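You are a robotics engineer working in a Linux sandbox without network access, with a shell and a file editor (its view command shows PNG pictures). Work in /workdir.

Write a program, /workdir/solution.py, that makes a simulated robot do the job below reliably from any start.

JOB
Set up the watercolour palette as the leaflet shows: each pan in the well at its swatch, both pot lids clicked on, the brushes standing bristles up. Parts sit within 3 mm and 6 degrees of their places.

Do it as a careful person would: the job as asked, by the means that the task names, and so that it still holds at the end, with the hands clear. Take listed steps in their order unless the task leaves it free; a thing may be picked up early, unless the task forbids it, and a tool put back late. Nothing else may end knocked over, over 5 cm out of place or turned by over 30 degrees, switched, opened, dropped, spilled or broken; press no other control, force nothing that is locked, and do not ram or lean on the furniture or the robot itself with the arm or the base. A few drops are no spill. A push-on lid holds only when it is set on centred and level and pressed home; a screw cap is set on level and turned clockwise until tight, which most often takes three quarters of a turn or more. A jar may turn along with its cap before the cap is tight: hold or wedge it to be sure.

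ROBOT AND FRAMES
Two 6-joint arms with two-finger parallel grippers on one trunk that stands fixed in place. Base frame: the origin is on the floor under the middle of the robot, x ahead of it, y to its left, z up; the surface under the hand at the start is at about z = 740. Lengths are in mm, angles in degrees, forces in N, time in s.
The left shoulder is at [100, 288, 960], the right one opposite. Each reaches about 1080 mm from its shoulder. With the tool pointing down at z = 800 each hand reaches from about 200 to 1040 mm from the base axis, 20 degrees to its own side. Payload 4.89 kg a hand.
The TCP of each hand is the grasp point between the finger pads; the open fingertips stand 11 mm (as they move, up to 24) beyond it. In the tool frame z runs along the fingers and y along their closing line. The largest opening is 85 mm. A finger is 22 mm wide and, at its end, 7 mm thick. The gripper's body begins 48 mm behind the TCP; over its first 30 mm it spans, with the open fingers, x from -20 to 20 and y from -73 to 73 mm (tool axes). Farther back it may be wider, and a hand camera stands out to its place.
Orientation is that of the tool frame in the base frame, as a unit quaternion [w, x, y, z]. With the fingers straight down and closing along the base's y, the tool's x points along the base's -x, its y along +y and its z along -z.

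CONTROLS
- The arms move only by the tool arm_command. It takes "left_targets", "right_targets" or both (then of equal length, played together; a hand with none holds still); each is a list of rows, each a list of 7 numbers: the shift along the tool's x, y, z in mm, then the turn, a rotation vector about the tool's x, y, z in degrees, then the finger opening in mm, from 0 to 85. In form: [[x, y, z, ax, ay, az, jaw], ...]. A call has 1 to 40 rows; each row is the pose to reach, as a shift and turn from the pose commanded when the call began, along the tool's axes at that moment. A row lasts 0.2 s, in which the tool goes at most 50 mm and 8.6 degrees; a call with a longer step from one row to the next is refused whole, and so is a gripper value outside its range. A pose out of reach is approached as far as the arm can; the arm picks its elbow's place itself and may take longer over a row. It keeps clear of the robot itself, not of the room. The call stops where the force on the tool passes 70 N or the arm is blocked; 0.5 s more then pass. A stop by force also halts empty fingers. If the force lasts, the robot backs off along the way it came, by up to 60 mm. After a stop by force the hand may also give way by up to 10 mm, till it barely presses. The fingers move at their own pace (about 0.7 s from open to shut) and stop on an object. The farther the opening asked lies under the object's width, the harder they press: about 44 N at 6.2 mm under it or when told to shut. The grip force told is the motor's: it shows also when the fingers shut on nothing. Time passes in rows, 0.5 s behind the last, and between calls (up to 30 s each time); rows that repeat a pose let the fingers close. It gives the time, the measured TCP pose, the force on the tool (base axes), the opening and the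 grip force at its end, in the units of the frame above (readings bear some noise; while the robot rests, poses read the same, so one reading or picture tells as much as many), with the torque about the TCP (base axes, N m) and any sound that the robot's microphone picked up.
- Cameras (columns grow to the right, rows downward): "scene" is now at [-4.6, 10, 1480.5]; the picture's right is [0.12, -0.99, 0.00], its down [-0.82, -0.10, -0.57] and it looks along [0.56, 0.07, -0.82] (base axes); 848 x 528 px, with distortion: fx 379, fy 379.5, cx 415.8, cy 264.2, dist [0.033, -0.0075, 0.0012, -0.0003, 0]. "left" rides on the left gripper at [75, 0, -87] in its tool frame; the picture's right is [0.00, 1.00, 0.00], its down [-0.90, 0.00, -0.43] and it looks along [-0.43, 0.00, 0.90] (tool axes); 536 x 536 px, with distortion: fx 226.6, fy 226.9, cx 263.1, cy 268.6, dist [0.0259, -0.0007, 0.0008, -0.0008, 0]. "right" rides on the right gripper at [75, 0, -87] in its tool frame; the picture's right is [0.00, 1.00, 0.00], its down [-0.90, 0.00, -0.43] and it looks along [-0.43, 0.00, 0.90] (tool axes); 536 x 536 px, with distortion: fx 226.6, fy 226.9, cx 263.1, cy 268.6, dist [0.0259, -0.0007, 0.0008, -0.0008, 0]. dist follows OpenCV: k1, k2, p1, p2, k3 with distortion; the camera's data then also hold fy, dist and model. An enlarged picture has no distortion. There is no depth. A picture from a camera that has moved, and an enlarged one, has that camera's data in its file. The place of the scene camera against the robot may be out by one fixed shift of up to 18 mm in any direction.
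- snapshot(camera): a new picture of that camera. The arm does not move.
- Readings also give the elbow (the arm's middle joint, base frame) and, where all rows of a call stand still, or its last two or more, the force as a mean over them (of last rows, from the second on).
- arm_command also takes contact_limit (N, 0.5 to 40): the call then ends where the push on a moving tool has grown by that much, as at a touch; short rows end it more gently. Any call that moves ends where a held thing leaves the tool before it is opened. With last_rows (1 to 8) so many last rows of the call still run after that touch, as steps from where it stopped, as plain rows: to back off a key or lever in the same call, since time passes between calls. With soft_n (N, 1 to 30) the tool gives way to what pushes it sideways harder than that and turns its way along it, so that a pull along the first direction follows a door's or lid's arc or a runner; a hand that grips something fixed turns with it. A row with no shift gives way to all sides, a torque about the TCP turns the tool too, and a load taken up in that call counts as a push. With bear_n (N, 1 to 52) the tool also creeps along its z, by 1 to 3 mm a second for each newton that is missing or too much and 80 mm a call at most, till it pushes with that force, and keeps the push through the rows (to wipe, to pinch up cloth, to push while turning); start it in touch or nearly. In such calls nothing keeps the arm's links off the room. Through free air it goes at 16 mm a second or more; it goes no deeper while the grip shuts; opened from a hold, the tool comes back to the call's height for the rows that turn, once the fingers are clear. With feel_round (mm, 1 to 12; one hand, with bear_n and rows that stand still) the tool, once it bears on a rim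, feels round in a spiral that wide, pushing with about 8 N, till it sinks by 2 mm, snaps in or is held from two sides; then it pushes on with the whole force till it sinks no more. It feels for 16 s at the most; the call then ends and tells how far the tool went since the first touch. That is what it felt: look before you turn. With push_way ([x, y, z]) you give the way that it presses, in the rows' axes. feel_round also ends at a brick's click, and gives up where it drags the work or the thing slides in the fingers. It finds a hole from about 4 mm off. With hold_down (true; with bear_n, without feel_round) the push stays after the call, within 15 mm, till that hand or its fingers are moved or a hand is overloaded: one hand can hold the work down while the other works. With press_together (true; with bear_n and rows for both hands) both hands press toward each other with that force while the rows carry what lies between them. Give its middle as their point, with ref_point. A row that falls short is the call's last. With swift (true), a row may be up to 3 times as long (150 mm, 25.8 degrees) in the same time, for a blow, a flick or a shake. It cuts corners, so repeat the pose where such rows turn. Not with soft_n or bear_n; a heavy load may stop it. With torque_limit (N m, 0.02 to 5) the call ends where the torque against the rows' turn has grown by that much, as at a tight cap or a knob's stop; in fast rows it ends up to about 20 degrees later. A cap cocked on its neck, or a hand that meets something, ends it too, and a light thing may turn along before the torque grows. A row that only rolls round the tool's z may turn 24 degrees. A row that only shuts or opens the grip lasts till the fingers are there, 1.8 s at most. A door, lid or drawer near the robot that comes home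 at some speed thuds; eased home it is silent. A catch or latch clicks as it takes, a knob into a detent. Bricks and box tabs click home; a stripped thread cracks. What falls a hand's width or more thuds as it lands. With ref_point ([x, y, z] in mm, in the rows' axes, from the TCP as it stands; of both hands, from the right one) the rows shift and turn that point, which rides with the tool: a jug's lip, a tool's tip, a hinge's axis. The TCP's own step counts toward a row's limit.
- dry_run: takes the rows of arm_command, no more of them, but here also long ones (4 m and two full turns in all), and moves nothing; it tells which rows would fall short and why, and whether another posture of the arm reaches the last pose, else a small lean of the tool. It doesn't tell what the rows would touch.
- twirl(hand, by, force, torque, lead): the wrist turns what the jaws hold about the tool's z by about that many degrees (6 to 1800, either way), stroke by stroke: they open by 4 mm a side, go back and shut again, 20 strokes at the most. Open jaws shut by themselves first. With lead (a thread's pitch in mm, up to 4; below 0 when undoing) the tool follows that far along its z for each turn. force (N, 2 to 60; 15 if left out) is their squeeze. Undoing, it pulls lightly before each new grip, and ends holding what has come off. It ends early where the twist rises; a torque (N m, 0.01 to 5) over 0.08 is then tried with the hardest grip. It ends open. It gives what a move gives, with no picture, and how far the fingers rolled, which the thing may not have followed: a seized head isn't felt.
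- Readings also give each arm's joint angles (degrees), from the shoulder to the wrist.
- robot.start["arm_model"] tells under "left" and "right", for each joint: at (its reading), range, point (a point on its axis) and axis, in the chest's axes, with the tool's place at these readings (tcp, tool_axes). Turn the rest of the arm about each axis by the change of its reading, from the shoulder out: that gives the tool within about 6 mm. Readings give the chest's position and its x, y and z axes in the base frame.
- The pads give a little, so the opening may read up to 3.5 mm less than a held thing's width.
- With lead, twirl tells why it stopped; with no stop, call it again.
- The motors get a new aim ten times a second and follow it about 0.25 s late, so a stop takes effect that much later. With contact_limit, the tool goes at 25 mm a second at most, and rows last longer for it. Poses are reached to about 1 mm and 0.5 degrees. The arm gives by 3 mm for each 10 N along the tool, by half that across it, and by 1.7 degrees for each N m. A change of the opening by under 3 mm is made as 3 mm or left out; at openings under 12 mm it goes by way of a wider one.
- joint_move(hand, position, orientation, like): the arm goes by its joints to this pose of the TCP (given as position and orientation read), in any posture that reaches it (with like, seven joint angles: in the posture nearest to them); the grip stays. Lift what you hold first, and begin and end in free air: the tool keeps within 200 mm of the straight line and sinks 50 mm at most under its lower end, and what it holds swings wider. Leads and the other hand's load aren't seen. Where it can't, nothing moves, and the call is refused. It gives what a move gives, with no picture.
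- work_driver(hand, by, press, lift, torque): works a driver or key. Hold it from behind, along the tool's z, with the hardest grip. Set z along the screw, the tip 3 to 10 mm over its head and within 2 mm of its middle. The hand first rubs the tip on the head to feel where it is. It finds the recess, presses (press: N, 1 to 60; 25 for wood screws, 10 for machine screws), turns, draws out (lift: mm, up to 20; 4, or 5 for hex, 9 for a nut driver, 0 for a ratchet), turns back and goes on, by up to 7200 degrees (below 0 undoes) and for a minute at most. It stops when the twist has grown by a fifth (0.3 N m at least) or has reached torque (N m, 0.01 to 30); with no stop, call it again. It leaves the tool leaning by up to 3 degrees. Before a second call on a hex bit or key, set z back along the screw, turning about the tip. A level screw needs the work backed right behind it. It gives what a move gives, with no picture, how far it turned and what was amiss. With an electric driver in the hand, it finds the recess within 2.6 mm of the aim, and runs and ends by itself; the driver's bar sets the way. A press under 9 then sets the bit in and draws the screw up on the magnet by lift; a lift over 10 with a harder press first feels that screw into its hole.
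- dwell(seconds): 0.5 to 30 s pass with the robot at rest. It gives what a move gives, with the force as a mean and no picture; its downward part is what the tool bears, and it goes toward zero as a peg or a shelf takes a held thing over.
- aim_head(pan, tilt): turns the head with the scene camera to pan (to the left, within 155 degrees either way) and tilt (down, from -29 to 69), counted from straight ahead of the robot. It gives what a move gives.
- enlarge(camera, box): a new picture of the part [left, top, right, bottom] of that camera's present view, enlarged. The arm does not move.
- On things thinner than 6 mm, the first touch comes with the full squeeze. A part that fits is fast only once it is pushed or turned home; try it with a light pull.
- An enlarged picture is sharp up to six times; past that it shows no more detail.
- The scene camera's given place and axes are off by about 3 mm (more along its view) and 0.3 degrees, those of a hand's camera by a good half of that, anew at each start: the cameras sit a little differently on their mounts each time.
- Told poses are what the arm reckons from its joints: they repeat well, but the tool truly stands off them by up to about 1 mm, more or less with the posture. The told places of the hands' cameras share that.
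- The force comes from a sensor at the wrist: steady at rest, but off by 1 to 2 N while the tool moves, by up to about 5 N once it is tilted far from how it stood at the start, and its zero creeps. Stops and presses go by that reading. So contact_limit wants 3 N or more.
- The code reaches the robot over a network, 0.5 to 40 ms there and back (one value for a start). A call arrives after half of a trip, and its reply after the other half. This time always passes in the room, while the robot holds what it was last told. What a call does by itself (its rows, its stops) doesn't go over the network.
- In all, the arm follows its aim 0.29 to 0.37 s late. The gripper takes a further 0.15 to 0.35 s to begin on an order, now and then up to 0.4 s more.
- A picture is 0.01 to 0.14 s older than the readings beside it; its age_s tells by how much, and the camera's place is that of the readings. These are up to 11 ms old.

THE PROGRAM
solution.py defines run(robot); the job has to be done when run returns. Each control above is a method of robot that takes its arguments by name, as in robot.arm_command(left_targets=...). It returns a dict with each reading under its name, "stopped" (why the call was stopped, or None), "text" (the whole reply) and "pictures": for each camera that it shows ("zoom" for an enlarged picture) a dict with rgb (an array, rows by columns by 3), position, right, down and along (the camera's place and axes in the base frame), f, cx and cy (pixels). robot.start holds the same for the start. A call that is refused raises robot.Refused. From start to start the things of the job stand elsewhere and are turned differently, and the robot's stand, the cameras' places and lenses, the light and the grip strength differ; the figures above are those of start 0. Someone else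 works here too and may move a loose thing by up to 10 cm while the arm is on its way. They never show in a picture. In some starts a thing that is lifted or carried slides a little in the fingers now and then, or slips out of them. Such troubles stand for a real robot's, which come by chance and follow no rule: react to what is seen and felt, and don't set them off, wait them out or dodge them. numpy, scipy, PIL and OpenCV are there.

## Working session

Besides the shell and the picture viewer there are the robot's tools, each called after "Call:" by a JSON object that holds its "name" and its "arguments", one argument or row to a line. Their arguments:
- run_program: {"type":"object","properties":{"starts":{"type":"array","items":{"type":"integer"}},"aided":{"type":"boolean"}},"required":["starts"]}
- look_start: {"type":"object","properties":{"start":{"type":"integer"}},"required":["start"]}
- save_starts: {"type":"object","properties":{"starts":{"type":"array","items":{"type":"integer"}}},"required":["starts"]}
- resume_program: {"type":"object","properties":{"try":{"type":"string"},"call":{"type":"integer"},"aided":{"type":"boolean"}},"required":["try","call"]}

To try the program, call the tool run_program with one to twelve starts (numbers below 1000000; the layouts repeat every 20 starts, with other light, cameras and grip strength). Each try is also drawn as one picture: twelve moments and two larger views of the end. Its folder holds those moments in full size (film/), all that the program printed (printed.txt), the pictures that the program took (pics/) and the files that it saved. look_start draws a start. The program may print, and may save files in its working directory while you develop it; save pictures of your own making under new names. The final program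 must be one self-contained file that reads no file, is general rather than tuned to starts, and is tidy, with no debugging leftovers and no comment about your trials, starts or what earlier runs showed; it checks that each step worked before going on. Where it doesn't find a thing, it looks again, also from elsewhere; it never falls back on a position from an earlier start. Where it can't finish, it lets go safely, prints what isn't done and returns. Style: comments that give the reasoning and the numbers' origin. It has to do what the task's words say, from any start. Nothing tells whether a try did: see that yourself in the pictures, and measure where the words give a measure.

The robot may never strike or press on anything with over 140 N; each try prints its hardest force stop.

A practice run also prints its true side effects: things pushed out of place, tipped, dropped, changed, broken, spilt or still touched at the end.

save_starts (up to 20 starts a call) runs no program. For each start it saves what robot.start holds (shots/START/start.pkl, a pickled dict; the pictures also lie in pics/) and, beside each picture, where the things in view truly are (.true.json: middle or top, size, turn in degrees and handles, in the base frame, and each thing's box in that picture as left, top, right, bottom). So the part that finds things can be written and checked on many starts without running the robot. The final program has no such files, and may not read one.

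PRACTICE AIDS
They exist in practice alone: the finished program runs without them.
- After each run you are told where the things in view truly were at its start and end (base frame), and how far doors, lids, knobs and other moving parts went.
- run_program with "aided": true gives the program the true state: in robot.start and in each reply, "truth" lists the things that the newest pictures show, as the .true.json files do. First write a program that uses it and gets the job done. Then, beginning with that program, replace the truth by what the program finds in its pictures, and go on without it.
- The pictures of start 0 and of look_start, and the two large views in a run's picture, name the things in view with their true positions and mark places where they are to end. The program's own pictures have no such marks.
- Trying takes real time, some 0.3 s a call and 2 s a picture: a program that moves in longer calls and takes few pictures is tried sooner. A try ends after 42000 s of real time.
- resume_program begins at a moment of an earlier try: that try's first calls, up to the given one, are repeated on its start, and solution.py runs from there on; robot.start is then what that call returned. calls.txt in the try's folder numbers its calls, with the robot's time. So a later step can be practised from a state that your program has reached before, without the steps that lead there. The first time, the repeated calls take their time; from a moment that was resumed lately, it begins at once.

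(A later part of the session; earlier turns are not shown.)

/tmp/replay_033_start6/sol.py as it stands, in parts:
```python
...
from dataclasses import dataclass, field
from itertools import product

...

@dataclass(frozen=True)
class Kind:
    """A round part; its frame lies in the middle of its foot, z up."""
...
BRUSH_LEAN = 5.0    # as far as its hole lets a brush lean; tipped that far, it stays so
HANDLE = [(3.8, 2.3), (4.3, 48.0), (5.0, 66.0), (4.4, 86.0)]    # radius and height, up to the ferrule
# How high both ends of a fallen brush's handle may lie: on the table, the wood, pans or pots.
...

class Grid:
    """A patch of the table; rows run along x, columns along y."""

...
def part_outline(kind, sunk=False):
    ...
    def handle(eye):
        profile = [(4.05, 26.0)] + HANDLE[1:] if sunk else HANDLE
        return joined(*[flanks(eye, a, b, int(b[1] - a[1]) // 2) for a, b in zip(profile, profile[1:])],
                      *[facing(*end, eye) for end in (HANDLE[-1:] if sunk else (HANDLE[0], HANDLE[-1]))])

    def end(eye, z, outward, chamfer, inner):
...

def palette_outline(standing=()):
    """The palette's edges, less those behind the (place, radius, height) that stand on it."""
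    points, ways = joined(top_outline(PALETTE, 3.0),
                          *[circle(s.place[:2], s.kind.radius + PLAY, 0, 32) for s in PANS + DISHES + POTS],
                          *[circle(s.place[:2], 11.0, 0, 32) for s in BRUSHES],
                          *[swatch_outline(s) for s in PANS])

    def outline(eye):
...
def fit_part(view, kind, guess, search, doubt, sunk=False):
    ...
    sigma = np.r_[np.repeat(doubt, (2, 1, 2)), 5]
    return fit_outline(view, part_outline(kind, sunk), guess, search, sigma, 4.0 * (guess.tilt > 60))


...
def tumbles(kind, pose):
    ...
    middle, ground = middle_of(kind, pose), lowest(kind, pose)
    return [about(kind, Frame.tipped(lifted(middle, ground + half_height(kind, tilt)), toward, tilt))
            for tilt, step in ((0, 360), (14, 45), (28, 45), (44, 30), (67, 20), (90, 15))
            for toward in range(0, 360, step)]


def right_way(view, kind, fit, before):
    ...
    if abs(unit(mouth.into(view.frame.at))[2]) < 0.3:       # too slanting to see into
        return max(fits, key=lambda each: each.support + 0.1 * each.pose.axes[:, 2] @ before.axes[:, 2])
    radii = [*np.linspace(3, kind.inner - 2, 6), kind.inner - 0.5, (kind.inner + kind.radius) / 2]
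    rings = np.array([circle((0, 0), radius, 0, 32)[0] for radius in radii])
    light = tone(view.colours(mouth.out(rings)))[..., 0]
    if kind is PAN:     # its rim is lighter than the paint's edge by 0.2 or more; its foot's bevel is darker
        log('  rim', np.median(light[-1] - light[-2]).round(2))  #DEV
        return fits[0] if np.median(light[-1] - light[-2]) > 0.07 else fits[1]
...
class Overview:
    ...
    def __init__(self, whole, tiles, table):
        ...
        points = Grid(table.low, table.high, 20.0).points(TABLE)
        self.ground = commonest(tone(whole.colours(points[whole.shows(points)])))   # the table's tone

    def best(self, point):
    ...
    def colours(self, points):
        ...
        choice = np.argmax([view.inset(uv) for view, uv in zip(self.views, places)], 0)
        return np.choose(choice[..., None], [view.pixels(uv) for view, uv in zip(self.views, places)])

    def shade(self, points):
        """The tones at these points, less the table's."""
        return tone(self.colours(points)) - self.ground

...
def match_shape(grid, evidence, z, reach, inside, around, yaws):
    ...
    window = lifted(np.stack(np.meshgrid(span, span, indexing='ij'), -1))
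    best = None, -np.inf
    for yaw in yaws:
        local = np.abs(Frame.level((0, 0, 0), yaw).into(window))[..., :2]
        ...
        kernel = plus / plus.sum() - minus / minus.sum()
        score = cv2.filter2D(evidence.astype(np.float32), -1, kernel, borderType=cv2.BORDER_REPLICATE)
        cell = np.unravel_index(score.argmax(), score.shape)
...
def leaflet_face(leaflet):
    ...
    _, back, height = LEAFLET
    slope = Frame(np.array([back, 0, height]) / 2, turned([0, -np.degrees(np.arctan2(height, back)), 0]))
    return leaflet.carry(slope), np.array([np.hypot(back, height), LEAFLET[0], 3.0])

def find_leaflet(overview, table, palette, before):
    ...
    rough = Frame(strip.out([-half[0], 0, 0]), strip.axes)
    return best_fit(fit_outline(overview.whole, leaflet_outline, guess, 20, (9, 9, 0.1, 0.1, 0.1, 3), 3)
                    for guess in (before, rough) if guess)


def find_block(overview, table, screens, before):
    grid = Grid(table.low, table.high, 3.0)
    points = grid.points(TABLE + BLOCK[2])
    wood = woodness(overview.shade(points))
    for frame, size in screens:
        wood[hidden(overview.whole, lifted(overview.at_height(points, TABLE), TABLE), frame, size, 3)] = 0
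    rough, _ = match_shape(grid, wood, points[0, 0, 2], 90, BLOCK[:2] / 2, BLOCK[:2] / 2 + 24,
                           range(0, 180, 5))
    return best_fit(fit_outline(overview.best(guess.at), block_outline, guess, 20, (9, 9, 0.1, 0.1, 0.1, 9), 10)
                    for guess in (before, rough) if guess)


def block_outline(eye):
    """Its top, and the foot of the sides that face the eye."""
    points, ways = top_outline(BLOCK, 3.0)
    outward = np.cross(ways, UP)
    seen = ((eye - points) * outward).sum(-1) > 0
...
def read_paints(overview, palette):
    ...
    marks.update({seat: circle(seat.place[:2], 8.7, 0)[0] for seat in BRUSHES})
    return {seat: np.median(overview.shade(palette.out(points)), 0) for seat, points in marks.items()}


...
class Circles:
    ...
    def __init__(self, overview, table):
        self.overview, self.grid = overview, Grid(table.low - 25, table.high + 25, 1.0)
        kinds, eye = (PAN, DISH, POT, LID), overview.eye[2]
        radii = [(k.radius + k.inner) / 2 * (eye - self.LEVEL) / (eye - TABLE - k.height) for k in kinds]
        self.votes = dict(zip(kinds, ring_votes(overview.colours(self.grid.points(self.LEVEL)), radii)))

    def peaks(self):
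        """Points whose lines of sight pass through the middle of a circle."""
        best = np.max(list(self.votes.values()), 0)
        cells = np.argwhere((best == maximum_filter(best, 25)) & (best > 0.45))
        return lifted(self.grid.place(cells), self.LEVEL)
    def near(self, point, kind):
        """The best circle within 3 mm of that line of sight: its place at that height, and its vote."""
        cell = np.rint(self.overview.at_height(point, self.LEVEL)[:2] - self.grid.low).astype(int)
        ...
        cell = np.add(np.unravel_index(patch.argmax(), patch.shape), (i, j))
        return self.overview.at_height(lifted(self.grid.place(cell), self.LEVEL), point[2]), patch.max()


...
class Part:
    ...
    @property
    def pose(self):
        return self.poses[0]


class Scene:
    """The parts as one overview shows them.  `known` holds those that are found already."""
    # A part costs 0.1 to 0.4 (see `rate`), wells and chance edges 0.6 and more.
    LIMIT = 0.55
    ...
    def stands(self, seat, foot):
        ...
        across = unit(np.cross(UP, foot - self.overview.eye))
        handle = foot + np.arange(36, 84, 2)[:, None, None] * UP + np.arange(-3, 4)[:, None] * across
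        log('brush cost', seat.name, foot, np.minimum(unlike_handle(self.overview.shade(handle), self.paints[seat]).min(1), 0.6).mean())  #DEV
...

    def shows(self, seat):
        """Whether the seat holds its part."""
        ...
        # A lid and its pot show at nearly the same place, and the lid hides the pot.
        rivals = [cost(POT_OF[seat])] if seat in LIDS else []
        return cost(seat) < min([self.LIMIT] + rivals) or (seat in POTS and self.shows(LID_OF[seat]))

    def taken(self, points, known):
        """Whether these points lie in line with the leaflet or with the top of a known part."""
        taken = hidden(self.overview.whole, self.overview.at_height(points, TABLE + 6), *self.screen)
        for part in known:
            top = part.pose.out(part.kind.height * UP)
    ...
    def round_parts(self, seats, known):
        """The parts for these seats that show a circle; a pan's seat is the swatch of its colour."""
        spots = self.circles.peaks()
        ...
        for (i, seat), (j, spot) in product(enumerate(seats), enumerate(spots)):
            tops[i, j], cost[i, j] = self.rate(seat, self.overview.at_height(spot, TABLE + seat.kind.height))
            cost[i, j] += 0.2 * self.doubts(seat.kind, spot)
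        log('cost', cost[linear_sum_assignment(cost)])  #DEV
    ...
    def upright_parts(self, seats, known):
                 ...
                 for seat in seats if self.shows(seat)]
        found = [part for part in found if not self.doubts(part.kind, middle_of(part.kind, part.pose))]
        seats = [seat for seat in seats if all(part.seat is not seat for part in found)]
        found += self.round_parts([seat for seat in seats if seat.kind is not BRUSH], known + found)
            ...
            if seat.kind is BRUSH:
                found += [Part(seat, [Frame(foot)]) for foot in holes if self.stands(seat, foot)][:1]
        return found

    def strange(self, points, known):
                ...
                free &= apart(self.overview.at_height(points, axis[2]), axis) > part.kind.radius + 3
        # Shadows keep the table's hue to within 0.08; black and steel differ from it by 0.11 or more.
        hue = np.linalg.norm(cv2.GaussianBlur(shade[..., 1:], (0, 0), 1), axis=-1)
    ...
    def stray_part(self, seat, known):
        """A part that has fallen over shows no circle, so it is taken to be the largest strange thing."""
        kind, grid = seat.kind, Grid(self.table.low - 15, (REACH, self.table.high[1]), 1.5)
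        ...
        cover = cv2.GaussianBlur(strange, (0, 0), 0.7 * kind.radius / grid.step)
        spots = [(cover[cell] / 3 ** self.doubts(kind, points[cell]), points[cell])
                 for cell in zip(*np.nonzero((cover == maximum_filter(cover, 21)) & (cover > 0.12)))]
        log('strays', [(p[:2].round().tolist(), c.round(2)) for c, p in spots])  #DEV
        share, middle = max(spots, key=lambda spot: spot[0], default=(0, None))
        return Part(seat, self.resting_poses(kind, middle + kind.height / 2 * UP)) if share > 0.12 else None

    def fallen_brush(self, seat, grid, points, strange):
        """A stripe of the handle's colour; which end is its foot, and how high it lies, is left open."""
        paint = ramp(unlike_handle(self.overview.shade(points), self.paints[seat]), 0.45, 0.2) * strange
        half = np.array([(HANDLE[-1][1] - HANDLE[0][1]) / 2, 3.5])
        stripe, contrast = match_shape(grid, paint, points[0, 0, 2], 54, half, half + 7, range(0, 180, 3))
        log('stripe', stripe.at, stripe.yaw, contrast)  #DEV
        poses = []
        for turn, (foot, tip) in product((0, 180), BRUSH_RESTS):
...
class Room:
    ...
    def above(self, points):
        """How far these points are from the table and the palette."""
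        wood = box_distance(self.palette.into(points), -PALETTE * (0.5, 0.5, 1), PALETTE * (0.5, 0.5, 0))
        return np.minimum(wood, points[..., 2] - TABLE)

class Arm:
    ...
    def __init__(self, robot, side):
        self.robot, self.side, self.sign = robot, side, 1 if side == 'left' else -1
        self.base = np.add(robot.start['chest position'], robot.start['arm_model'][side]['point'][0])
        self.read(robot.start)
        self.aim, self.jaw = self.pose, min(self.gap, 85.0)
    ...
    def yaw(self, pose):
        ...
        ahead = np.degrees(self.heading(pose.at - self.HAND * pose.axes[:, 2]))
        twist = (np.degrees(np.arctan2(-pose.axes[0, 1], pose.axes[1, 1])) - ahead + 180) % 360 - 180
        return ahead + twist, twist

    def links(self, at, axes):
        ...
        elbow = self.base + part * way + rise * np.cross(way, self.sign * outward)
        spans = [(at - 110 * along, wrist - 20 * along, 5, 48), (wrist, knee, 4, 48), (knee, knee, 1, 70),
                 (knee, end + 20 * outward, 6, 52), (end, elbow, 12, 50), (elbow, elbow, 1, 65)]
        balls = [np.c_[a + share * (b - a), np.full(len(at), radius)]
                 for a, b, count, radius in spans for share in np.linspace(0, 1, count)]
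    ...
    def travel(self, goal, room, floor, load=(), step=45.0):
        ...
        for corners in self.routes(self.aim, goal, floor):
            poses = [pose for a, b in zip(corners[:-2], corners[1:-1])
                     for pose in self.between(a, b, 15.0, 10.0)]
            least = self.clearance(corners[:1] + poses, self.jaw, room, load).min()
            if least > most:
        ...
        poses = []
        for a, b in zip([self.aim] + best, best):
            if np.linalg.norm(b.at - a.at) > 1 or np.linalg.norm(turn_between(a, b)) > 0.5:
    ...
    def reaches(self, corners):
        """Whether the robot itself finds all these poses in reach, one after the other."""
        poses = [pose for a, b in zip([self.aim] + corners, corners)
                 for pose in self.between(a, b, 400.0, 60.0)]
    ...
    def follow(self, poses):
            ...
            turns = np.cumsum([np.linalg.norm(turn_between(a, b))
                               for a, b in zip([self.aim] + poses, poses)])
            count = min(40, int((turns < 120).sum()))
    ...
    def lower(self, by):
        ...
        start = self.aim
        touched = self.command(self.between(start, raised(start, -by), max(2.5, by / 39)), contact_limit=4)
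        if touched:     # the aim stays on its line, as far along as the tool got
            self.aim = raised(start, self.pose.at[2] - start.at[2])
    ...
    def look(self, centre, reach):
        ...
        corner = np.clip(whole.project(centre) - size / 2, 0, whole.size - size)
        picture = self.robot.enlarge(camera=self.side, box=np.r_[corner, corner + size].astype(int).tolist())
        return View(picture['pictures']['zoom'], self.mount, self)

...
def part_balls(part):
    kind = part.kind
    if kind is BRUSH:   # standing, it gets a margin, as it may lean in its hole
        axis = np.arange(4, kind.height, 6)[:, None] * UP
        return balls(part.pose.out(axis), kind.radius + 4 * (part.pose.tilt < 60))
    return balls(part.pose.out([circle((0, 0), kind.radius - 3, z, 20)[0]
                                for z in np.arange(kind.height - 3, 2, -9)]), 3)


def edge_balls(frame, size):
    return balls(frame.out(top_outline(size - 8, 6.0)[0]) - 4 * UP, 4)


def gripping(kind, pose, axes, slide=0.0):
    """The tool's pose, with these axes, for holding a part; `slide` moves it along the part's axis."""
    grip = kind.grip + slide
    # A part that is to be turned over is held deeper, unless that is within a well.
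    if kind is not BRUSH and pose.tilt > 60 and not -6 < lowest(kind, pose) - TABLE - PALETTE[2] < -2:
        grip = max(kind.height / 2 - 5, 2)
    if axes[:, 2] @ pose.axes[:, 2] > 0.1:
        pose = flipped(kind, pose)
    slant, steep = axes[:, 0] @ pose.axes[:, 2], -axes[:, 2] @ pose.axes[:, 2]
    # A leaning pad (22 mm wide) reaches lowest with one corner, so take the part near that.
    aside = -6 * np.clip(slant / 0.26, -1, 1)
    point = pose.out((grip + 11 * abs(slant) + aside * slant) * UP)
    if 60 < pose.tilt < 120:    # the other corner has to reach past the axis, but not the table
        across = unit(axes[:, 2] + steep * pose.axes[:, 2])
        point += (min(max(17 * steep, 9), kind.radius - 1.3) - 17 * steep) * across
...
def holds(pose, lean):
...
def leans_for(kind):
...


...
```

```bash
cd /workdir && cp -r src dev/src_v6 && cat > /tmp/e.py <<'EOF'
exec(open('/workdir/dev/ed.py').read())
# ---- head
cut(A,"HANDLE = [","@dataclass(frozen=True)\nclass Seat","""# A brush's handle as radii and heights, up to the ferrule.
HANDLE = [(3.8, 2.3), (4.3, 48.0), (5.0, 66.0), (4.4, 86.0)]
# How high both ends of a fallen brush's handle may lie: on the table, the wood, pans or pots.
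BRUSH_RESTS = [(0, 0), (22, 22), (30, 30), (0, 14), (0, 28),
               (28, 8), (40, 20), (24, 38), (42, 28), (30, 52)]


""")
# ---- view
sub(B,"""        return joined(*[flanks(eye, a, b, int(b[1] - a[1]) // 2) for a, b in zip(profile, profile[1:])],
                      *[facing(*end, eye) for end in (HANDLE[-1:] if sunk else (HANDLE[0], HANDLE[-1]))])
""","""        ends = [HANDLE[-1]] if sunk else [HANDLE[0], HANDLE[-1]]
        return joined(*[flanks(eye, a, b, int(b[1] - a[1]) // 2) for a, b in pairwise(profile)],
                      *[facing(*ring, eye) for ring in ends])
""")
sub(A,"from itertools import product","from itertools import pairwise, product")
sub(B,"""    points, ways = joined(top_outline(PALETTE, 3.0),
                          *[circle(s.place[:2], s.kind.radius + PLAY, 0, 32) for s in PANS + DISHES + POTS],
                          *[circle(s.place[:2], 11.0, 0, 32) for s in BRUSHES],
                          *[swatch_outline(s) for s in PANS])
""","""    wells = [circle(seat.place[:2], seat.kind.radius + PLAY, 0, 32) for seat in PANS + DISHES + POTS]
    rings = [circle(seat.place[:2], 11.0, 0, 32) for seat in BRUSHES]   # printed round the holes
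    points, ways = joined(top_outline(PALETTE, 3.0), *wells, *rings, *map(swatch_outline, PANS))
""".replace("wells = [circle(seat.place[:2], seat.kind.radius + PLAY, 0, 32) for seat in PANS + DISHES + POTS]","wells = [circle(seat.place[:2], seat.kind.radius + PLAY, 0, 32)\n             for seat in PANS + DISHES + POTS]"))
sub(B,"""    return fit_outline(view, part_outline(kind, sunk), guess, search, sigma, 4.0 * (guess.tilt > 60))
""","""    yaw_search = 4.0 if guess.tilt > 60 else 0.0    # only a lying part has a yaw to find
    return fit_outline(view, part_outline(kind, sunk), guess, search, sigma, yaw_search)
""")
sub(B,"""    return [about(kind, Frame.tipped(lifted(middle, ground + half_height(kind, tilt)), toward, tilt))
            for tilt, step in ((0, 360), (14, 45), (28, 45), (44, 30), (67, 20), (90, 15))
            for toward in range(0, 360, step)]
""","""    middles = [Frame.tipped(lifted(middle, ground + half_height(kind, tilt)), toward, tilt)
               for tilt, step in ((0, 360), (14, 45), (28, 45), (44, 30), (67, 20), (90, 15))
               for toward in range(0, 360, step)]
    return [about(kind, frame) for frame in middles]
""")
sub(B,"""        return max(fits, key=lambda each: each.support + 0.1 * each.pose.axes[:, 2] @ before.axes[:, 2])
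""","""        axis = before.axes[:, 2]
        return max(fits, key=lambda each: each.support + 0.1 * each.pose.axes[:, 2] @ axis)
""")
sub(B,"""    if kind is PAN:     # its rim is lighter than the paint's edge by 0.2 or more; its foot's bevel is darker
""","""    # A pan's rim is lighter than the paint's edge by 0.2 or more; its foot's bevel is darker.
    if kind is PAN:
""")
# ---- find
sub(C,"""        self.ground = commonest(tone(whole.colours(points[whole.shows(points)])))   # the table's tone
""","""        self.table_tone = commonest(tone(whole.colours(points[whole.shows(points)])))
""")
sub(C,"tone(self.colours(points)) - self.ground","tone(self.colours(points)) - self.table_tone")
sub(C,"""        return np.choose(choice[..., None], [view.pixels(uv) for view, uv in zip(self.views, places)])
""","""        colours = [view.pixels(uv) for view, uv in zip(self.views, places)]
        return np.choose(choice[..., None], colours)
""")
sub(C,"""    best = None, -np.inf
    for yaw in yaws:""","""    evidence, best = evidence.astype(np.float32), (None, -np.inf)
    for yaw in yaws:""")
sub(C,"cv2.filter2D(evidence.astype(np.float32), -1, kernel","cv2.filter2D(evidence, -1, kernel")
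sub(C,"""    slope = Frame(np.array([back, 0, height]) / 2, turned([0, -np.degrees(np.arctan2(height, back)), 0]))
    return leaflet.carry(slope), np.array""","""    slope = np.degrees(np.arctan2(height, back))
    face = Frame(np.array([back, 0, height]) / 2, turned([0, -slope, 0]))
    return leaflet.carry(face), np.array""")
sub(C,"""    return best_fit(fit_outline(overview.whole, leaflet_outline, guess, 20, (9, 9, 0.1, 0.1, 0.1, 3), 3)
""","""    sigma = 9, 9, 0.1, 0.1, 0.1, 3
    return best_fit(fit_outline(overview.whole, leaflet_outline, guess, 20, sigma, 3)
""")
cut(C,"def find_block(","def block_outline",'''def find_block(overview, table, screens, before):
    """The brushes' block is the wood that is left beside the screens (frames and sizes)."""
    grid = Grid(table.low, table.high, 3.0)
    top = TABLE + BLOCK[2]
    wood = woodness(overview.shade(grid.points(top)))
    behind = overview.at_height(grid.points(top), TABLE)
    for frame, size in screens:
        wood[hidden(overview.whole, behind, frame, size, 3)] = 0
    half = BLOCK[:2] / 2
    rough, _ = match_shape(grid, wood, top, 90, half, half + 24, range(0, 180, 5))
    sigma = 9, 9, 0.1, 0.1, 0.1, 9
    return best_fit(fit_outline(overview.best(guess.at), block_outline, guess, 20, sigma, 10)
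                    for guess in (before, rough) if guess)


''')
sub(C,"""    return {seat: np.median(overview.shade(palette.out(points)), 0) for seat, points in marks.items()}
""","""    return {seat: np.median(overview.shade(palette.out(mark)), 0) for seat, mark in marks.items()}
""")
cut(C,"        kinds, eye = (PAN, DISH, POT, LID), overview.eye[2]","    def peaks(self)","""        kinds, eye = (PAN, DISH, POT, LID), overview.eye[2]
        # All are sought at one level, where a top that lies higher looks larger.
        radii = [(kind.radius + kind.inner) / 2 * (eye - self.LEVEL) / (eye - TABLE - kind.height)
                 for kind in kinds]
        picture = overview.colours(self.grid.points(self.LEVEL))
        self.votes = dict(zip(kinds, ring_votes(picture, radii)))

""")
sub(C,'''"""The best circle within 3 mm of that line of sight: its place at that height, and its vote."""''','''"""The best circle within 3 mm of that line of sight: its place at that height, its vote."""''')
sub(C,"""        return self.overview.at_height(lifted(self.grid.place(cell), self.LEVEL), point[2]), patch.max()
""","""        middle = lifted(self.grid.place(cell), self.LEVEL)
        return self.overview.at_height(middle, point[2]), patch.max()
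""")
cut(C,"        handle = foot + np.arange(36","    def shows(self, seat)","""        heights, asides = np.arange(36, 84, 2)[:, None, None], np.arange(-3, 4)[:, None]
        handle = self.overview.shade(foot + heights * UP + asides * across)
        return np.minimum(unlike_handle(handle, self.paints[seat]).min(1), 0.6).mean() < 0.3

""")
sub(C,"""        rivals = [cost(POT_OF[seat])] if seat in LIDS else []
        return cost(seat) < min([self.LIMIT] + rivals) or (seat in POTS and self.shows(LID_OF[seat]))
""","""        limit = min(self.LIMIT, cost(POT_OF[seat])) if seat in LIDS else self.LIMIT
        return cost(seat) < limit or (seat in POTS and self.shows(LID_OF[seat]))
""")
sub(C,"""        taken = hidden(self.overview.whole, self.overview.at_height(points, TABLE + 6), *self.screen)
""","""        low = self.overview.at_height(points, TABLE + 6)
        taken = hidden(self.overview.whole, low, *self.screen)
""")
sub(C,'''"""The parts for these seats that show a circle; a pan's seat is the swatch of its colour."""''','''"""The parts for these seats that show a circle; a pan goes to the swatch of its colour."""''')
sub(C,"""            tops[i, j], cost[i, j] = self.rate(seat, self.overview.at_height(spot, TABLE + seat.kind.height))
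""","""            top = self.overview.at_height(spot, TABLE + seat.kind.height)
            tops[i, j], cost[i, j] = self.rate(seat, top)
""")
sub(C,"""        found = [part for part in found if not self.doubts(part.kind, middle_of(part.kind, part.pose))]
""","""        found = [part for part in found if not self.doubts(part.kind, part.middle)]
""")
sub(C,"""    def pose(self):
        return self.poses[0]
""","""    def pose(self):
        return self.poses[0]

    @property
    def middle(self):
        return middle_of(self.kind, self.pose)
""")
sub(C,"""                found += [Part(seat, [Frame(foot)]) for foot in holes if self.stands(seat, foot)][:1]
""","""                feet = [foot for foot in holes if self.stands(seat, foot)]
                found += [Part(seat, [Frame(foot)]) for foot in feet[:1]]
""")
sub(C,"# Shadows keep the table's hue to within 0.08; black and steel differ from it by 0.11 or more.","# Shadows keep the table's hue to within 0.08; black and steel are off by 0.11 or more.")
sub(C,'''"""A part that has fallen over shows no circle, so it is taken to be the largest strange thing."""''','''"""A part that has fallen over shows no circle; it is taken to be the largest strange thing."""'''.replace("it is taken to be the","take it for the"))
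cut(C,"        spots = [(cover[cell] / 3","        log('strays'","""        peaks = np.nonzero((cover == maximum_filter(cover, 21)) & (cover > 0.12))
        spots = [(share / 3 ** self.doubts(kind, point), point)
                 for share, point in zip(cover[peaks], points[peaks])]
""")
sub(C,"""        return Part(seat, self.resting_poses(kind, middle + kind.height / 2 * UP)) if share > 0.12 else None
""","""        if share <= 0.12:   # the parts cover 0.2 to 0.6 of such a spot, chance edges next to nothing
            return None
        return Part(seat, self.resting_poses(kind, middle + kind.height / 2 * UP))
""".replace("the parts cover 0.2 to 0.6 of such a spot, chance edges next to nothing","a part in the open covers 0.2 to 0.6 of its spot"))
sub(C,'''"""A stripe of the handle's colour; which end is its foot, and how high it lies, is left open."""''','''"""A stripe of the handle's colour; which end is its foot, and its height, is left open."""''')
cut(C,"        paint = ramp(unlike_handle(self","        log('stripe'","""        paint = ramp(unlike_handle(self.overview.shade(points), self.paints[seat]), 0.45, 0.2)
        half = np.array([(HANDLE[-1][1] - HANDLE[0][1]) / 2, 3.5])
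        stripe, contrast = match_shape(grid, paint * strange, points[0, 0, 2], 54, half, half + 7,
                                       range(0, 180, 3))
""")
# ---- arm
sub(D,"""        wood = box_distance(self.palette.into(points), -PALETTE * (0.5, 0.5, 1), PALETTE * (0.5, 0.5, 0))
""","""        high = PALETTE * (0.5, 0.5, 0)
        wood = box_distance(self.palette.into(points), -high - PALETTE * UP, high)
""")
sub(D,"""        self.base = np.add(robot.start['chest position'], robot.start['arm_model'][side]['point'][0])
""","""        first_joint = robot.start['arm_model'][side]['point'][0]
        self.base = np.add(robot.start['chest position'], first_joint)
""")
sub(D,"""        twist = (np.degrees(np.arctan2(-pose.axes[0, 1], pose.axes[1, 1])) - ahead + 180) % 360 - 180
""","""        yaw = np.degrees(np.arctan2(-pose.axes[0, 1], pose.axes[1, 1]))
        twist = (yaw - ahead + 180) % 360 - 180
""")
sub(D,"""        spans = [(at - 110 * along, wrist - 20 * along, 5, 48), (wrist, knee, 4, 48), (knee, knee, 1, 70),
                 (knee, end + 20 * outward, 6, 52), (end, elbow, 12, 50), (elbow, elbow, 1, 65)]
""","""        # Each link as its ends, a number of balls and their radius (measured in pictures).
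        spans = [(at - 110 * along, wrist - 20 * along, 5, 48), (wrist, knee, 4, 48),
                 (knee, knee, 1, 70), (knee, end + 20 * outward, 6, 52),
                 (end, elbow, 12, 50), (elbow, elbow, 1, 65)]
""")
sub(D,"""        touched = self.command(self.between(start, raised(start, -by), max(2.5, by / 39)), contact_limit=4)
""","""        poses = self.between(start, raised(start, -by), max(2.5, by / 39))     # 40 rows at most
        touched = self.command(poses, contact_limit=4)
""")
sub(D,"""        picture = self.robot.enlarge(camera=self.side, box=np.r_[corner, corner + size].astype(int).tolist())
        return View(picture['pictures']['zoom'], self.mount, self)""","""        return zoomed(self.robot, self.side, np.r_[corner, corner + size], self.mount, self)""")
sub(B,"""class Grid:
""",'''def zoomed(robot, camera, box, mount, arm=None):
    reply = robot.enlarge(camera=camera, box=np.array(box, int).tolist())
    return View(reply['pictures']['zoom'], mount, arm)


class Grid:
''')
sub(D,"""            poses = [pose for a, b in zip(corners[:-2], corners[1:-1])
                     for pose in self.between(a, b, 15.0, 10.0)]
""","""            poses = [pose for a, b in pairwise(corners[:-1]) for pose in self.between(a, b, 15, 10)]
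""")
sub(D,"for a, b in zip([self.aim] + best, best):","for a, b in pairwise([self.aim] + best):")
sub(D,"for a, b in zip([self.aim] + corners, corners)","for a, b in pairwise([self.aim] + corners)")
sub(D,"for a, b in zip([self.aim] + poses, poses)])","for a, b in pairwise([self.aim] + poses)])")
# ---- job
sub(J,'''"""The tool's pose, with these axes, for holding a part; `slide` moves it along the part's axis."""''','''"""The tool's pose, with these axes, for holding a part; `slide` moves it along the part."""''')
sub(J,"""    if kind is not BRUSH and pose.tilt > 60 and not -6 < lowest(kind, pose) - TABLE - PALETTE[2] < -2:
""","""    in_well = -6 < lowest(kind, pose) - TABLE - PALETTE[2] < -2
    if kind is not BRUSH and pose.tilt > 60 and not in_well:
""")
sub(J,'''"""The tool's axes with that lean against a part's axis; coming straight down, it closes level."""''','''"""The tool's axes with that lean against a part's axis that point down and close level."""''')
sub(J,'''"""For standing a part up: near the table the tool can lean by 50, to its camera's side by 40."""''','''"""To stand a part up: near the table the tool can lean by 50, to its camera's side by 40."""''')
sub(J,'''"""The tool's leans against a part's axis, best first; a brush has to pass the gripper's body."""''','''"""The tool's leans against a part's axis, best first; a brush has to pass the gripper."""''')
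sub(J,'''"""The tool's pose, turned as little as can be, that gives the held part the goal's foot and axis."""''','''"""The tool's pose, turned as little as can be, that brings the held part to the goal."""''')
sub(J,"""    return [(np.minimum(a.min(0), b.min(0)), np.maximum(a.max(0), b.max(0))) for a, b in zip(rings, rings[1:])]
""","""    return [(np.min(pair, (0, 1)), np.max(pair, (0, 1))) for pair in pairwise(rings)]
""")
cut(J,"        def picture(box):","    def placed(self)",'''        whole = View(self.robot.snapshot(camera=camera)['pictures'][camera], mount)
        table = self.table = self.table or find_table(whole)
        bounds = box_corners(lifted(table.low - 20, TABLE), lifted(table.high + 20, TABLE + 40))
        uv = whole.project(bounds)
        first, last = np.clip([uv.min(0), uv.max(0)], 0, whole.size)
        size = 0.55 * (last - first)
        tiles = [np.r_[corner, corner + size] for corner in product(*zip(first, last - size))]
        views = [zoomed(self.robot, camera, box, mount, arm) for box in [np.r_[first, last]] + tiles]
        return Overview(views[0], views[1:], table)

    def viewpoints(self):
        """Overviews from the head and, as long as more are asked for, from high over the table."""
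        yield self.overview('scene', self.head)
        middle = (self.table.low + self.table.high) / 2
        for arm, yaw in product(self.arms, (80, -80)):
            way = unit(lifted(middle - arm.base[:2]))
            place = arm.base + way * min(apart(middle, arm.base), 520)
            arm.go(stance(lifted(place, arm.rest.at[2] - 50), yaw, 15), 45)
            overview = self.overview(arm.side, arm.mount, arm)
            arm.go(arm.rest, 45)
            yield overview

'''.replace("views = [zoomed(self.robot, camera, box, mount, arm) for box in [np.r_[first, last]] + tiles]\n        return Overview(views[0], views[1:], table)","views = [zoomed(self.robot, camera, box, mount, arm) for box in [(*first, *last)] + tiles]\n        return Overview(views[0], views[1:], table)"))
sub(J,"""        return [(pose.at, seat.kind.radius, pose.at[2] + seat.kind.height) for seat, pose in self.done.items()]
""","""        return [column(seat.kind, pose.at) for seat, pose in self.done.items()]
""")
sub(B,"""def palette_outline(standing=()):
    \"\"\"The palette's edges, less those behind the (place, radius, height) that stand on it.\"\"\"
""","""def column(kind, foot):
    \"\"\"The place, radius and top of a part that stands on the palette, or hangs over it.\"\"\"
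    return foot, kind.radius, foot[2] + kind.height


def palette_outline(standing=()):
    \"\"\"The palette's edges, less those behind the columns that stand on it.\"\"\"
""")
sub(J,"""        block = find_block(overview, self.table, [(self.palette, PALETTE), leaflet_face(self.leaflet)], self.block)
""","""        screens = [(self.palette, PALETTE), leaflet_face(self.leaflet)]
        block = find_block(overview, self.table, screens, self.block)
""")
sub(J,"""            scene = Scene(overview, self.table, self.palette, self.block, self.leaflet, self.paints, self.blanks)
""","""            scene = Scene(overview, self.table, self.palette, self.block, self.leaflet,
                          self.paints, self.blanks)
""")
sub(J,"""                self.shown = {done for done in self.done if done not in BRUSHES and scene.shows(done)}
""","""                self.shown = set(filter(scene.shows, set(self.done) - set(BRUSHES)))
""")
sub(J,"""            missing = [other for other in SEATS if other not in self.done and not self.part_for(other)]
""","""            missing = [each for each in SEATS if each not in self.done and not self.part_for(each)]
""")
sub(J,"""        found = [part_balls(part) for part in self.parts + self.placed() if part.seat is not without]
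""","""        found = [part_balls(part) for part in self.known(without)]
""")
sub(J,"""    def placed(self):
        return [Part(seat, [self.palette.carry(pose)]) for seat, pose in self.done.items()]
""",'''    def known(self, without=None):
        """The parts that are placed or have been found, but for one seat's."""
        placed = [Part(seat, [self.palette.carry(pose)]) for seat, pose in self.done.items()]
        return [part for part in self.parts + placed if part.seat is not without]
''')
sub(J,"scene.upright_parts(missing, self.placed() + self.parts)","scene.upright_parts(missing, self.known())")
sub(J,"scene.stray_part(seat, self.placed() + self.parts)","scene.stray_part(seat, self.known())")
cut(J,"        for other in self.arms:\n            if other is not arm:","        return Room(np","""        # The other arm gets 20 mm more than its size, as the robot keeps its arms well apart.
        other = next(each for each in self.arms if each is not arm)
        links, _ = other.links(other.pose.at[None], other.pose.axes[None])
        hand = other.pose.out([(0, -40, -20), (0, 40, -20), (60, 0, -100)])
        found.append(np.concatenate([links[0], balls(hand, 55)]) + (0, 0, 0, 20))
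""")
cut(J,"        def frames(x):","        solved = least_squares","""        def frames(x):
            mount = Frame(np.zeros(3)).nudged(x[:6])
            return mount, self.palette.nudged(np.r_[x[6:8], 0, 0, 0, x[8]])

        def misfit(x):
            # Each is scaled by what may be expected: of a fit, and of the camera's told place.
            mount, palette = frames(x)
            seen = [told.carry(mount).carry(pose) for told, pose in sightings]
            misses = [np.r_[(pose.at - palette.at) / 0.3, turn_between(pose, palette) / 0.08]
                      for pose in seen]
            return np.concatenate(misses + [x[:3] / 2, x[3:6] / 0.3])

""")
sub(J,"""        if seen.support < 0.6 or np.linalg.norm(shift) > 30:    # told: 18 mm, and some more on its mount
""","""        # The camera's place is told to be out by up to 18 mm, and by some more on its mount.
        if seen.support < 0.6 or np.linalg.norm(shift) > 30:
""")
cut(J,"        tips = np.array([pose.out(box_corners((-11","    def plan(self","""        tips = box_corners((-11, -gap / 2 - 7, 0), (11, gap / 2 + 7, fingertip(gap)))
        above = room.above(np.array([pose.out(tips) for pose in poses])).min(1) > -1
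        price = 4 * np.exp(-free.clip(0) / 4) + 0.002 * twist
        # The last joint turns by 180 degrees either way; some of that is kept in hand.
        return np.where((free > 0) & above & (twist < 155), price, np.inf)

""")
cut(J,"    def plan(self","    def on_palette",'''    def best_take(self, arm, part, lean, slide, looking):
        """The move that takes the part from its roomiest side, or looks at it, and its price."""
        kind, pose = part.kind, part.pose
        takes = [gripping(kind, pose, axes, slide) for axes in holds(pose, lean)]
        if not takes:
            return None, np.inf
        if looking:     # a look at a standing lid may be followed by a press, so it goes as low
            spare = 30 if pose.tilt > 60 else 0
            takes = [raised(take, headroom(kind, pose, take) + spare) for take in takes]
        room = self.room(arm, part.seat, not self.on_palette(pose))
        price = self.prices(arm, takes, 2 * (kind.radius + self.TAKE), room)
        # After a failure, a side that is 30 degrees off, or the other arm, may do better.
        for failed in self.failures[part.seat]:
            if failed and failed.arm is arm:
                price += [0.3 + (take.axes[:, 1] @ failed.take.axes[:, 1] > 0.87) for take in takes]
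        return Move(arm, part, slide, takes[price.argmin()]), price.min()

    def best_leave(self, move, lean, goals):
        """Give the move the goal and the tool's pose there that leave most room; gives its price."""
        arm, part = move.arm, move.part
        held = move.take.relative(part.pose)
        ends = [(goal, Frame(goal.at - axes @ held.at, axes))
                for goal in goals for axes in holds(goal, lean)]
        if not ends:
            return np.inf
        room = self.room(arm, part.seat, not self.on_palette(goals[0]))
        gap = 2 * (part.kind.radius + self.LEAVE)
        price = self.prices(arm, [leave for _, leave in ends], gap, room)
        # Turning the wrist, and going far from the first goal, cost a little.
        yaw = arm.yaw(move.take)[0]
        price += [0.002 * (abs(arm.yaw(leave)[0] - yaw) + apart(goal.at, goals[0].at) / 2)
                  for goal, leave in ends]
        move.goal, move.leave = ends[price.argmin()]
        return price.min()

    def plan(self, part, leans, goals=None, slide=0.0):
        """The move to one of the goals that leaves most room; the first leans are the best."""
        places = [pose.at for pose in [part.pose] + (goals or [])[:1]]
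        best, cheapest = None, np.inf
        for arm, (rank, lean) in product(self.arms, enumerate(leans)):
            cost = 0.2 * rank + 0.001 * apart(places, arm.base).mean()
            if cost > cheapest:
                continue
            move, price = self.best_take(arm, part, lean, slide, goals is None)
            cost += price
            if goals is not None and cost < cheapest:
                cost += self.best_leave(move, lean, goals)
            if cost < cheapest and arm.reaches([raised(end, by) for end in (move.take, move.leave)
                                                if end for by in (90, 0, 90)]):
                best, cheapest = move, cost
                info = lean  #DEV
        if best: log('plan', best.arm.side, 'lean', info, 'yaw', np.round([best.arm.yaw(p)[0] for p in (best.take, best.leave) if p]), 'cost', round(cheapest, 2), 'from', part.pose.at, round(part.pose.tilt), round(part.pose.toward), 'to', best.goal and best.goal.at)  #DEV
        return best

'''.replace("Give the move the goal and the tool's pose there that leave most room; gives its price.","End the move at the goal, and with the turn, that leave most room; gives the price."))
cut(J,"    def clear_spots(self","    def layings",'''    def space(self, points, part):
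        """Seen from above, how far these points are from other things and the table's edge."""
        things = self.room(self.arms[0], part.seat).balls
        half = PALETTE[:2] / 2
        # What lies on its side may roll, so the table's edge gets a wider berth.
        return np.min([apart(points[:, None], things[things[:, 2] < self.CRUISE]).min(1),
                       box_distance(self.palette.into(points)[:, :2], -half, half),
                       -box_distance(points[:, :2], self.table.low, self.table.high) - 20], 0)

    def clear_spots(self, part):
        """Places on the table with room round them, the roomiest and nearest first."""
        grid = Grid(self.table.low, self.table.high, 15.0).points(TABLE).reshape(-1, 3)
        space = self.space(grid, part)
        good = (space > half_height(part.kind, 45) + 20) & (self.leaflet.into(grid)[:, 0] < 40)
        cost = 0.1 * apart(grid, part.pose.at) - space.clip(0, 80)
        spots = []
        for spot in grid[good][np.argsort(cost[good])]:
            if all(apart(spot, other) > 55 for other in spots):
                spots.append(spot)
        return spots[:20]

''')
sub(J,"""            price = self.prices(arm, takes, 2 * (kind.radius + self.TAKE), self.room(arm, part.seat))
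""","""            price = self.prices(arm, takes, gap, self.room(arm, part.seat))
""")
sub(J,"        kind, handy = part.kind, set()\n","        kind, gap, handy = part.kind, 2 * (part.kind.radius + self.TAKE), set()\n")
sub(J,"""        arm.travel(raised(grip, headroom(part.kind, part.pose, grip) + 35), self.room(arm, part.seat), self.CRUISE)
""","""        over = raised(grip, headroom(part.kind, part.pose, grip) + 35)
        arm.travel(over, self.room(arm, part.seat), self.CRUISE)
""")
cut(J,"        kind, middle = part.kind, middle_of(part.kind, part.pose)\n","        log('  located'","""        kind = part.kind
        view = arm.look(part.middle, max(kind.radius, kind.height / 2) + 32)
        others = [other.pose.at for other in self.known(part.seat)]

        def best(guesses, doubt):
            fits = [fit_part(view, kind, pose, 12, doubt, self.sunk(kind, pose)) for pose in guesses]
            # A fit that has settled on a neighbour counts for nothing.
            return max(fits, key=lambda fit: fit.support
                       * all(np.linalg.norm(fit.pose.at - place) > 6 for place in others))

        if kind is not BRUSH:
            fit = best(part.poses, (9, 2, 2))
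            if fit.support < kind.plain:
                tumbled = [each for pose in part.poses for each in tumbles(kind, pose)]
                fit = best([fit.pose] + tumbled, (9, 9, 9))
            if self.upset(kind):
                fit = right_way(view, kind, fit, part.pose)
        elif part.pose.tilt < 60:   # too thin to tell its distance, so what it rests on is trusted
            fit = best(part.poses, (9, 0.1, 0.3))
            if fit.support < kind.plain:
                fit = best([fit.pose] + leanings(part.pose, BRUSH_LEAN), (9, 0.1, 1))
        else:
            fit = best(part.poses, (9, 3, 3))
            if lies_flat(fit.pose, 5):
                foot = lifted(fit.pose.at, TABLE + HANDLE[0][0])
                fit = best([Frame.tipped(foot, fit.pose.toward, 89)], (9, 0.1, 0.3))
""".replace("fits = [fit_part(view, kind, pose, 12, doubt, self.sunk(kind, pose)) for pose in guesses]","fits = [fit_part(view, kind, guess, 12, doubt, self.sunk(kind, guess))\n                    for guess in guesses]"))
sub(J,"self.blanks.append((kind, middle))","self.blanks.append((kind, part.middle))")
sub(J,"""        axis = unit(move.held.axes[:, 2] * (1, 0, 1))
        move.held = Frame(move.held.at * (1, 0, 1), np.array([np.cross((0, 1, 0), axis), (0, 1, 0), axis]).T)
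""","""        across, axis = (0, 1, 0), unit(move.held.axes[:, 2] * (1, 0, 1))
        axes = np.column_stack([np.cross(across, axis), across, axis])
        move.held = Frame(move.held.at * (1, 0, 1), axes)
""")
cut(J,"        if kind is not BRUSH and fit.support < kind.plain:  # it may","            other = best_fit","""        if kind is not BRUSH and fit.support < kind.plain:
            # It may have slid down the pads, and swung between them.
            pads = Frame(arm.pose.out(fingertip(arm.gap) * UP), arm.pose.axes)
            slides = [Frame(-drop * UP @ pads.axes, turned([0, swing, 0]))
                      for drop, swing in product((0, 3), (-16, -8, -3, 3, 8, 16))]
            slid = [pads.carry(slide.carry(pads.relative(guess))) for slide in slides]
""")
sub(J,"""        foot = self.palette.into(fit.pose.at)
        self.palette = self.palette_in(view, held=[(foot, kind.radius, foot[2] + kind.height)])
""","""        self.palette = self.palette_in(view, held=[column(kind, self.palette.into(fit.pose.at))])
""")
sub(J,"held=[(home, kind.radius, home[2] + kind.height)])","held=[column(kind, home)])")
sub(J,"""                arm.go(arm.push(6, 5))      # that may be a mere graze, from which its bevel guides it in
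""","""                arm.go(arm.push(6, 5))      # after a mere graze, its bevel guides it in
""")
sub(J,"# its foot has met the rim, which tells how far down it hangs","# its foot has met the rim, which tells how low it hangs")
sub(J,"""        arm.go(raised(arm.aim, min(headroom(part.kind, part.pose, arm.aim) + 30, self.CRUISE + 10 - arm.aim.at[2])), 12)
""","""        rise = min(headroom(part.kind, part.pose, arm.aim) + 30, self.CRUISE + 10 - arm.aim.at[2])
        arm.go(raised(arm.aim, rise), 12)
""")
sub(J,"""                covered = seat in POTS and (LID_OF[seat] in self.done or self.failures[LID_OF[seat]])
""","""                lid = LID_OF.get(seat)
                covered = lid and (lid in self.done or self.failures[lid])
""")
EOF
python /tmp/e.py && awk 'length($0)>100 {print FILENAME":"FNR": "$0}' src/*.py | grep -v '#DEV' | sed 's/^src\///'; export OMP_NUM_THREADS=1 OPENBLAS_NUM_THREADS=1; (timeout 560 python dev/replay.py runs/033_start6 dev/xd.py 2>&1 | tail -4) & (timeout 560 python dev/replay.py runs/033_start10 dev/xd.py 2>&1 | tail -4); wait
```

```text
red brush: dropped on purpose
blue brush: dropped on purpose
The palette is set up.
calls 1088 of 1088 worst 0 time 97
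blue brush: dropped on purpose
blue brush: the fingers did not close on it
The palette is set up.
calls 2084 of 2084 worst 0 time 175
```

```bash
cd /workdir && cp -r src dev/src_v7 && cat > /tmp/e.py <<'EOF'
exec(open('/workdir/dev/ed.py').read())
sub(C,"""        strange = cv2.morphologyEx(strange, cv2.MORPH_OPEN, np.ones((3, 3)))
""","""        if self.block:      # its shaded side has lost the wood's hue
            strange[hidden(self.overview.whole, points, self.block, BLOCK, 6)] = 0
        strange = cv2.morphologyEx(strange, cv2.MORPH_OPEN, np.ones((3, 3)))
""")
sub(J,"""                fit = best([fit.pose] + tumbled, (9, 9, 9))
""","""                fit = best([fit.pose] + tumbled, (9, 9, 9))
            if fit.support < kind.plain and lowest(kind, fit.pose) > TABLE + 3:
                # It may lie farther along the line of sight, on the table.
                sight = middle_of(kind, fit.pose) - view.frame.at
                foot = fit.pose.at + sight * (TABLE - lowest(kind, fit.pose)) / sight[2]
                fit = best([fit.pose] + tumbles(kind, Frame(foot, fit.pose.axes)), (9, 9, 9))
""")
cut(J,"    def reach(self, part):","    def take(self",'''    def reach(self, part):
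        """Come over the part with a plan that fits its pose as the hand sees it."""
        for looks in range(5):
            self.rest()
            move = self.choose(part)
            if move is None and looks:
                self.nudge(part)
                raise Trouble('it is hemmed in')
            move = move or self.plan(part, leans_for(part.kind) + (-90, 90, 180))
            if move is None:
                self.blanks.append((part.kind, part.middle))
                raise Trouble('no hand has room to look at it')
            self.approach(move)
            before, part.poses = part.pose, [self.locate(move.arm, part)]
            if (move.goal and np.linalg.norm(part.pose.at - before.at) < 6
                    and before.relative(part.pose).tilt < 4):
                return move
        raise Trouble('the looks at it disagree')

    def nudge(self, part):
        """Draw a part 35 mm toward open ground, with shut fingertips resting on its top."""
        kind, pose = part.kind, part.pose
        ways = circle((0, 0), 1, 0, 24)[0]
        if kind.height < kind.radius and 60 < pose.tilt < 120:  # on edge: tip it over, not roll it
            ways = np.outer((1, -1), unit(lifted(pose.axes[:, 2])))
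        ahead = np.arange(20, 101, 20)[:, None]
        shift = 35 * max(ways, key=lambda way: self.space(part.middle + ahead * way, part).sum())
        top = part.middle + half_height(kind, pose.tilt) * UP
        leans = [0, -17, 17, -33, 33]
        options = []
        for arm, lean in product(self.arms, leans):
            starts = [touching(top, stance(top, yaw, lean).axes) for yaw in range(0, 360, 30)]
            price = sum(self.prices(arm, [Frame(start.at + by, start.axes) for start in starts], 0,
                                    self.room(arm, part.seat)) for by in (0, shift))
            options.append((price.min() + 0.02 * abs(lean), arm, starts[price.argmin()]))
        for price, arm, start in sorted(options, key=lambda option: option[0]):
            end = Frame(start.at + shift, start.axes)
            if price < np.inf and arm.reaches([raised(start, 90), start, end, raised(end, 90)]):
                log('nudge', arm.side, top, shift, round(price, 2), round(180 - start.tilt))  #DEV
                arm.jaw = 0.0
                arm.travel(raised(start, 12), self.room(arm, part.seat), self.CRUISE)
                if arm.lower(17):
                    arm.push(3, 3)
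                log('  at', arm.pose.at - start.at, arm.reply[arm.side + '_contact_force'])  #DEV
                end = Frame(arm.aim.at + shift, arm.aim.axes)
                arm.command(arm.between(arm.aim, end, 3), contact_limit=10)
                log('  to', arm.pose.at - start.at, arm.reply[arm.side + '_contact_force'], arm.reply['stopped'])  #DEV
                arm.go(raised(arm.aim, 45), 12)
                return

''')
sub(J,"""def load_of(kind, held):""",'''def touching(point, axes):
    """The tool's pose, with these axes, that has the shut fingertips' lower edge at that point."""
    edge = -11 * np.clip(axes[2, 0] / 0.08, -1, 1), 0, fingertip(0)
    return Frame(point - axes @ edge, axes)


def load_of(kind, held):''')
sub(J,"""        # Leaning fingertips meet it with their lower edge.
        edge = np.array([-11 * np.clip(arm.aim.axes[2, 0] / 0.08, -1, 1), 0, fingertip(0)])
        arm.set_jaw(0)
        arm.go(Frame(top + 5 * UP - arm.aim.axes @ edge, arm.aim.axes))
""","""        arm.set_jaw(0)
        arm.go(touching(top + 5 * UP, start.axes))
        edge = -touching(0 * UP, start.axes).at @ start.axes  #DEV
""")
sub(J,"""                self.checked.add(seat)
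                return
""","""                self.checked.add(seat)
                self.blanks.clear()
                return
""")
cut(J,"    def next_seat(self):","    def run(self)",'''    def due(self, seat):
        """Whether the seat is open, or its part no longer shows there."""
        if seat not in self.done:
            return seat not in LIDS or POT_OF[seat] in self.done
        lid = LID_OF.get(seat)      # a pot is checked through its lid, once that may hide it
        covered = lid and (lid in self.done or self.failures[lid])
        return seat not in self.shown | self.checked and not covered

    def next_seat(self):
        """The first seat that is due; one that keeps failing waits till the others are done."""
        for limit in (self.TRIES, 2 * self.TRIES):
            for seat in SEATS:
                if self.due(seat) and len(self.failures[seat]) < limit:
                    return seat
        return None

''')
sub(J,"    TRIES = 6       # failures after which a part is given up","    TRIES = 6       # failures after which a part is put off, and after as many again given up")
EOF
python /tmp/e.py && cat > dev/xres.py <<'EOF'
# resume: robot.start lacks the model, so it is taken from the saved start
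import pickle
class Patched:
    def __init__(self, robot):
        self._robot, self.Refused = robot, robot.Refused
        self.start = dict(robot.start)
        self.start['arm_model'] = MODEL
        self.start['pictures'] = {side: robot.snapshot(camera=side)['pictures'][side] for side in ('left', 'right')}
    def __getattr__(self, name):
        return getattr(self._robot, name)
def run(robot):
    log(list(robot.start))
    job = Job(Patched(robot))
    for arm in job.arms: arm.go(raised(arm.aim, max(0, 1000 - arm.aim.at[2])))
    job.run()
EOF
python - <<'EOF'
import pickle
s=pickle.load(open('/workdir/shots/19/start.pkl','rb'))
open('/workdir/dev/xmodel.py','w').write('\nMODEL = %r\n'%{k:{'point':[list(map(float,v['point'][0]))]} for k,v in s['arm_model'].items()})
print(open('/workdir/dev/xmodel.py').read())
EOF
dev/build.sh "dev/xmodel.py dev/xres.py"; sed -n 698,704p runs/033_start19/calls.txt
```

```text
MODEL = {'left': {'point': [[60.0, 420.0, 0.0]]}, 'right': {'point': [[60.0, -420.0, 0.0]]}}

698 824.9 s arm_command
699 826.5 s arm_command
700 829.0 s dwell
701 830.5 s arm_command
702 834.3 s arm_command
703 834.3 s snapshot
704 834.3 s enlarge
```

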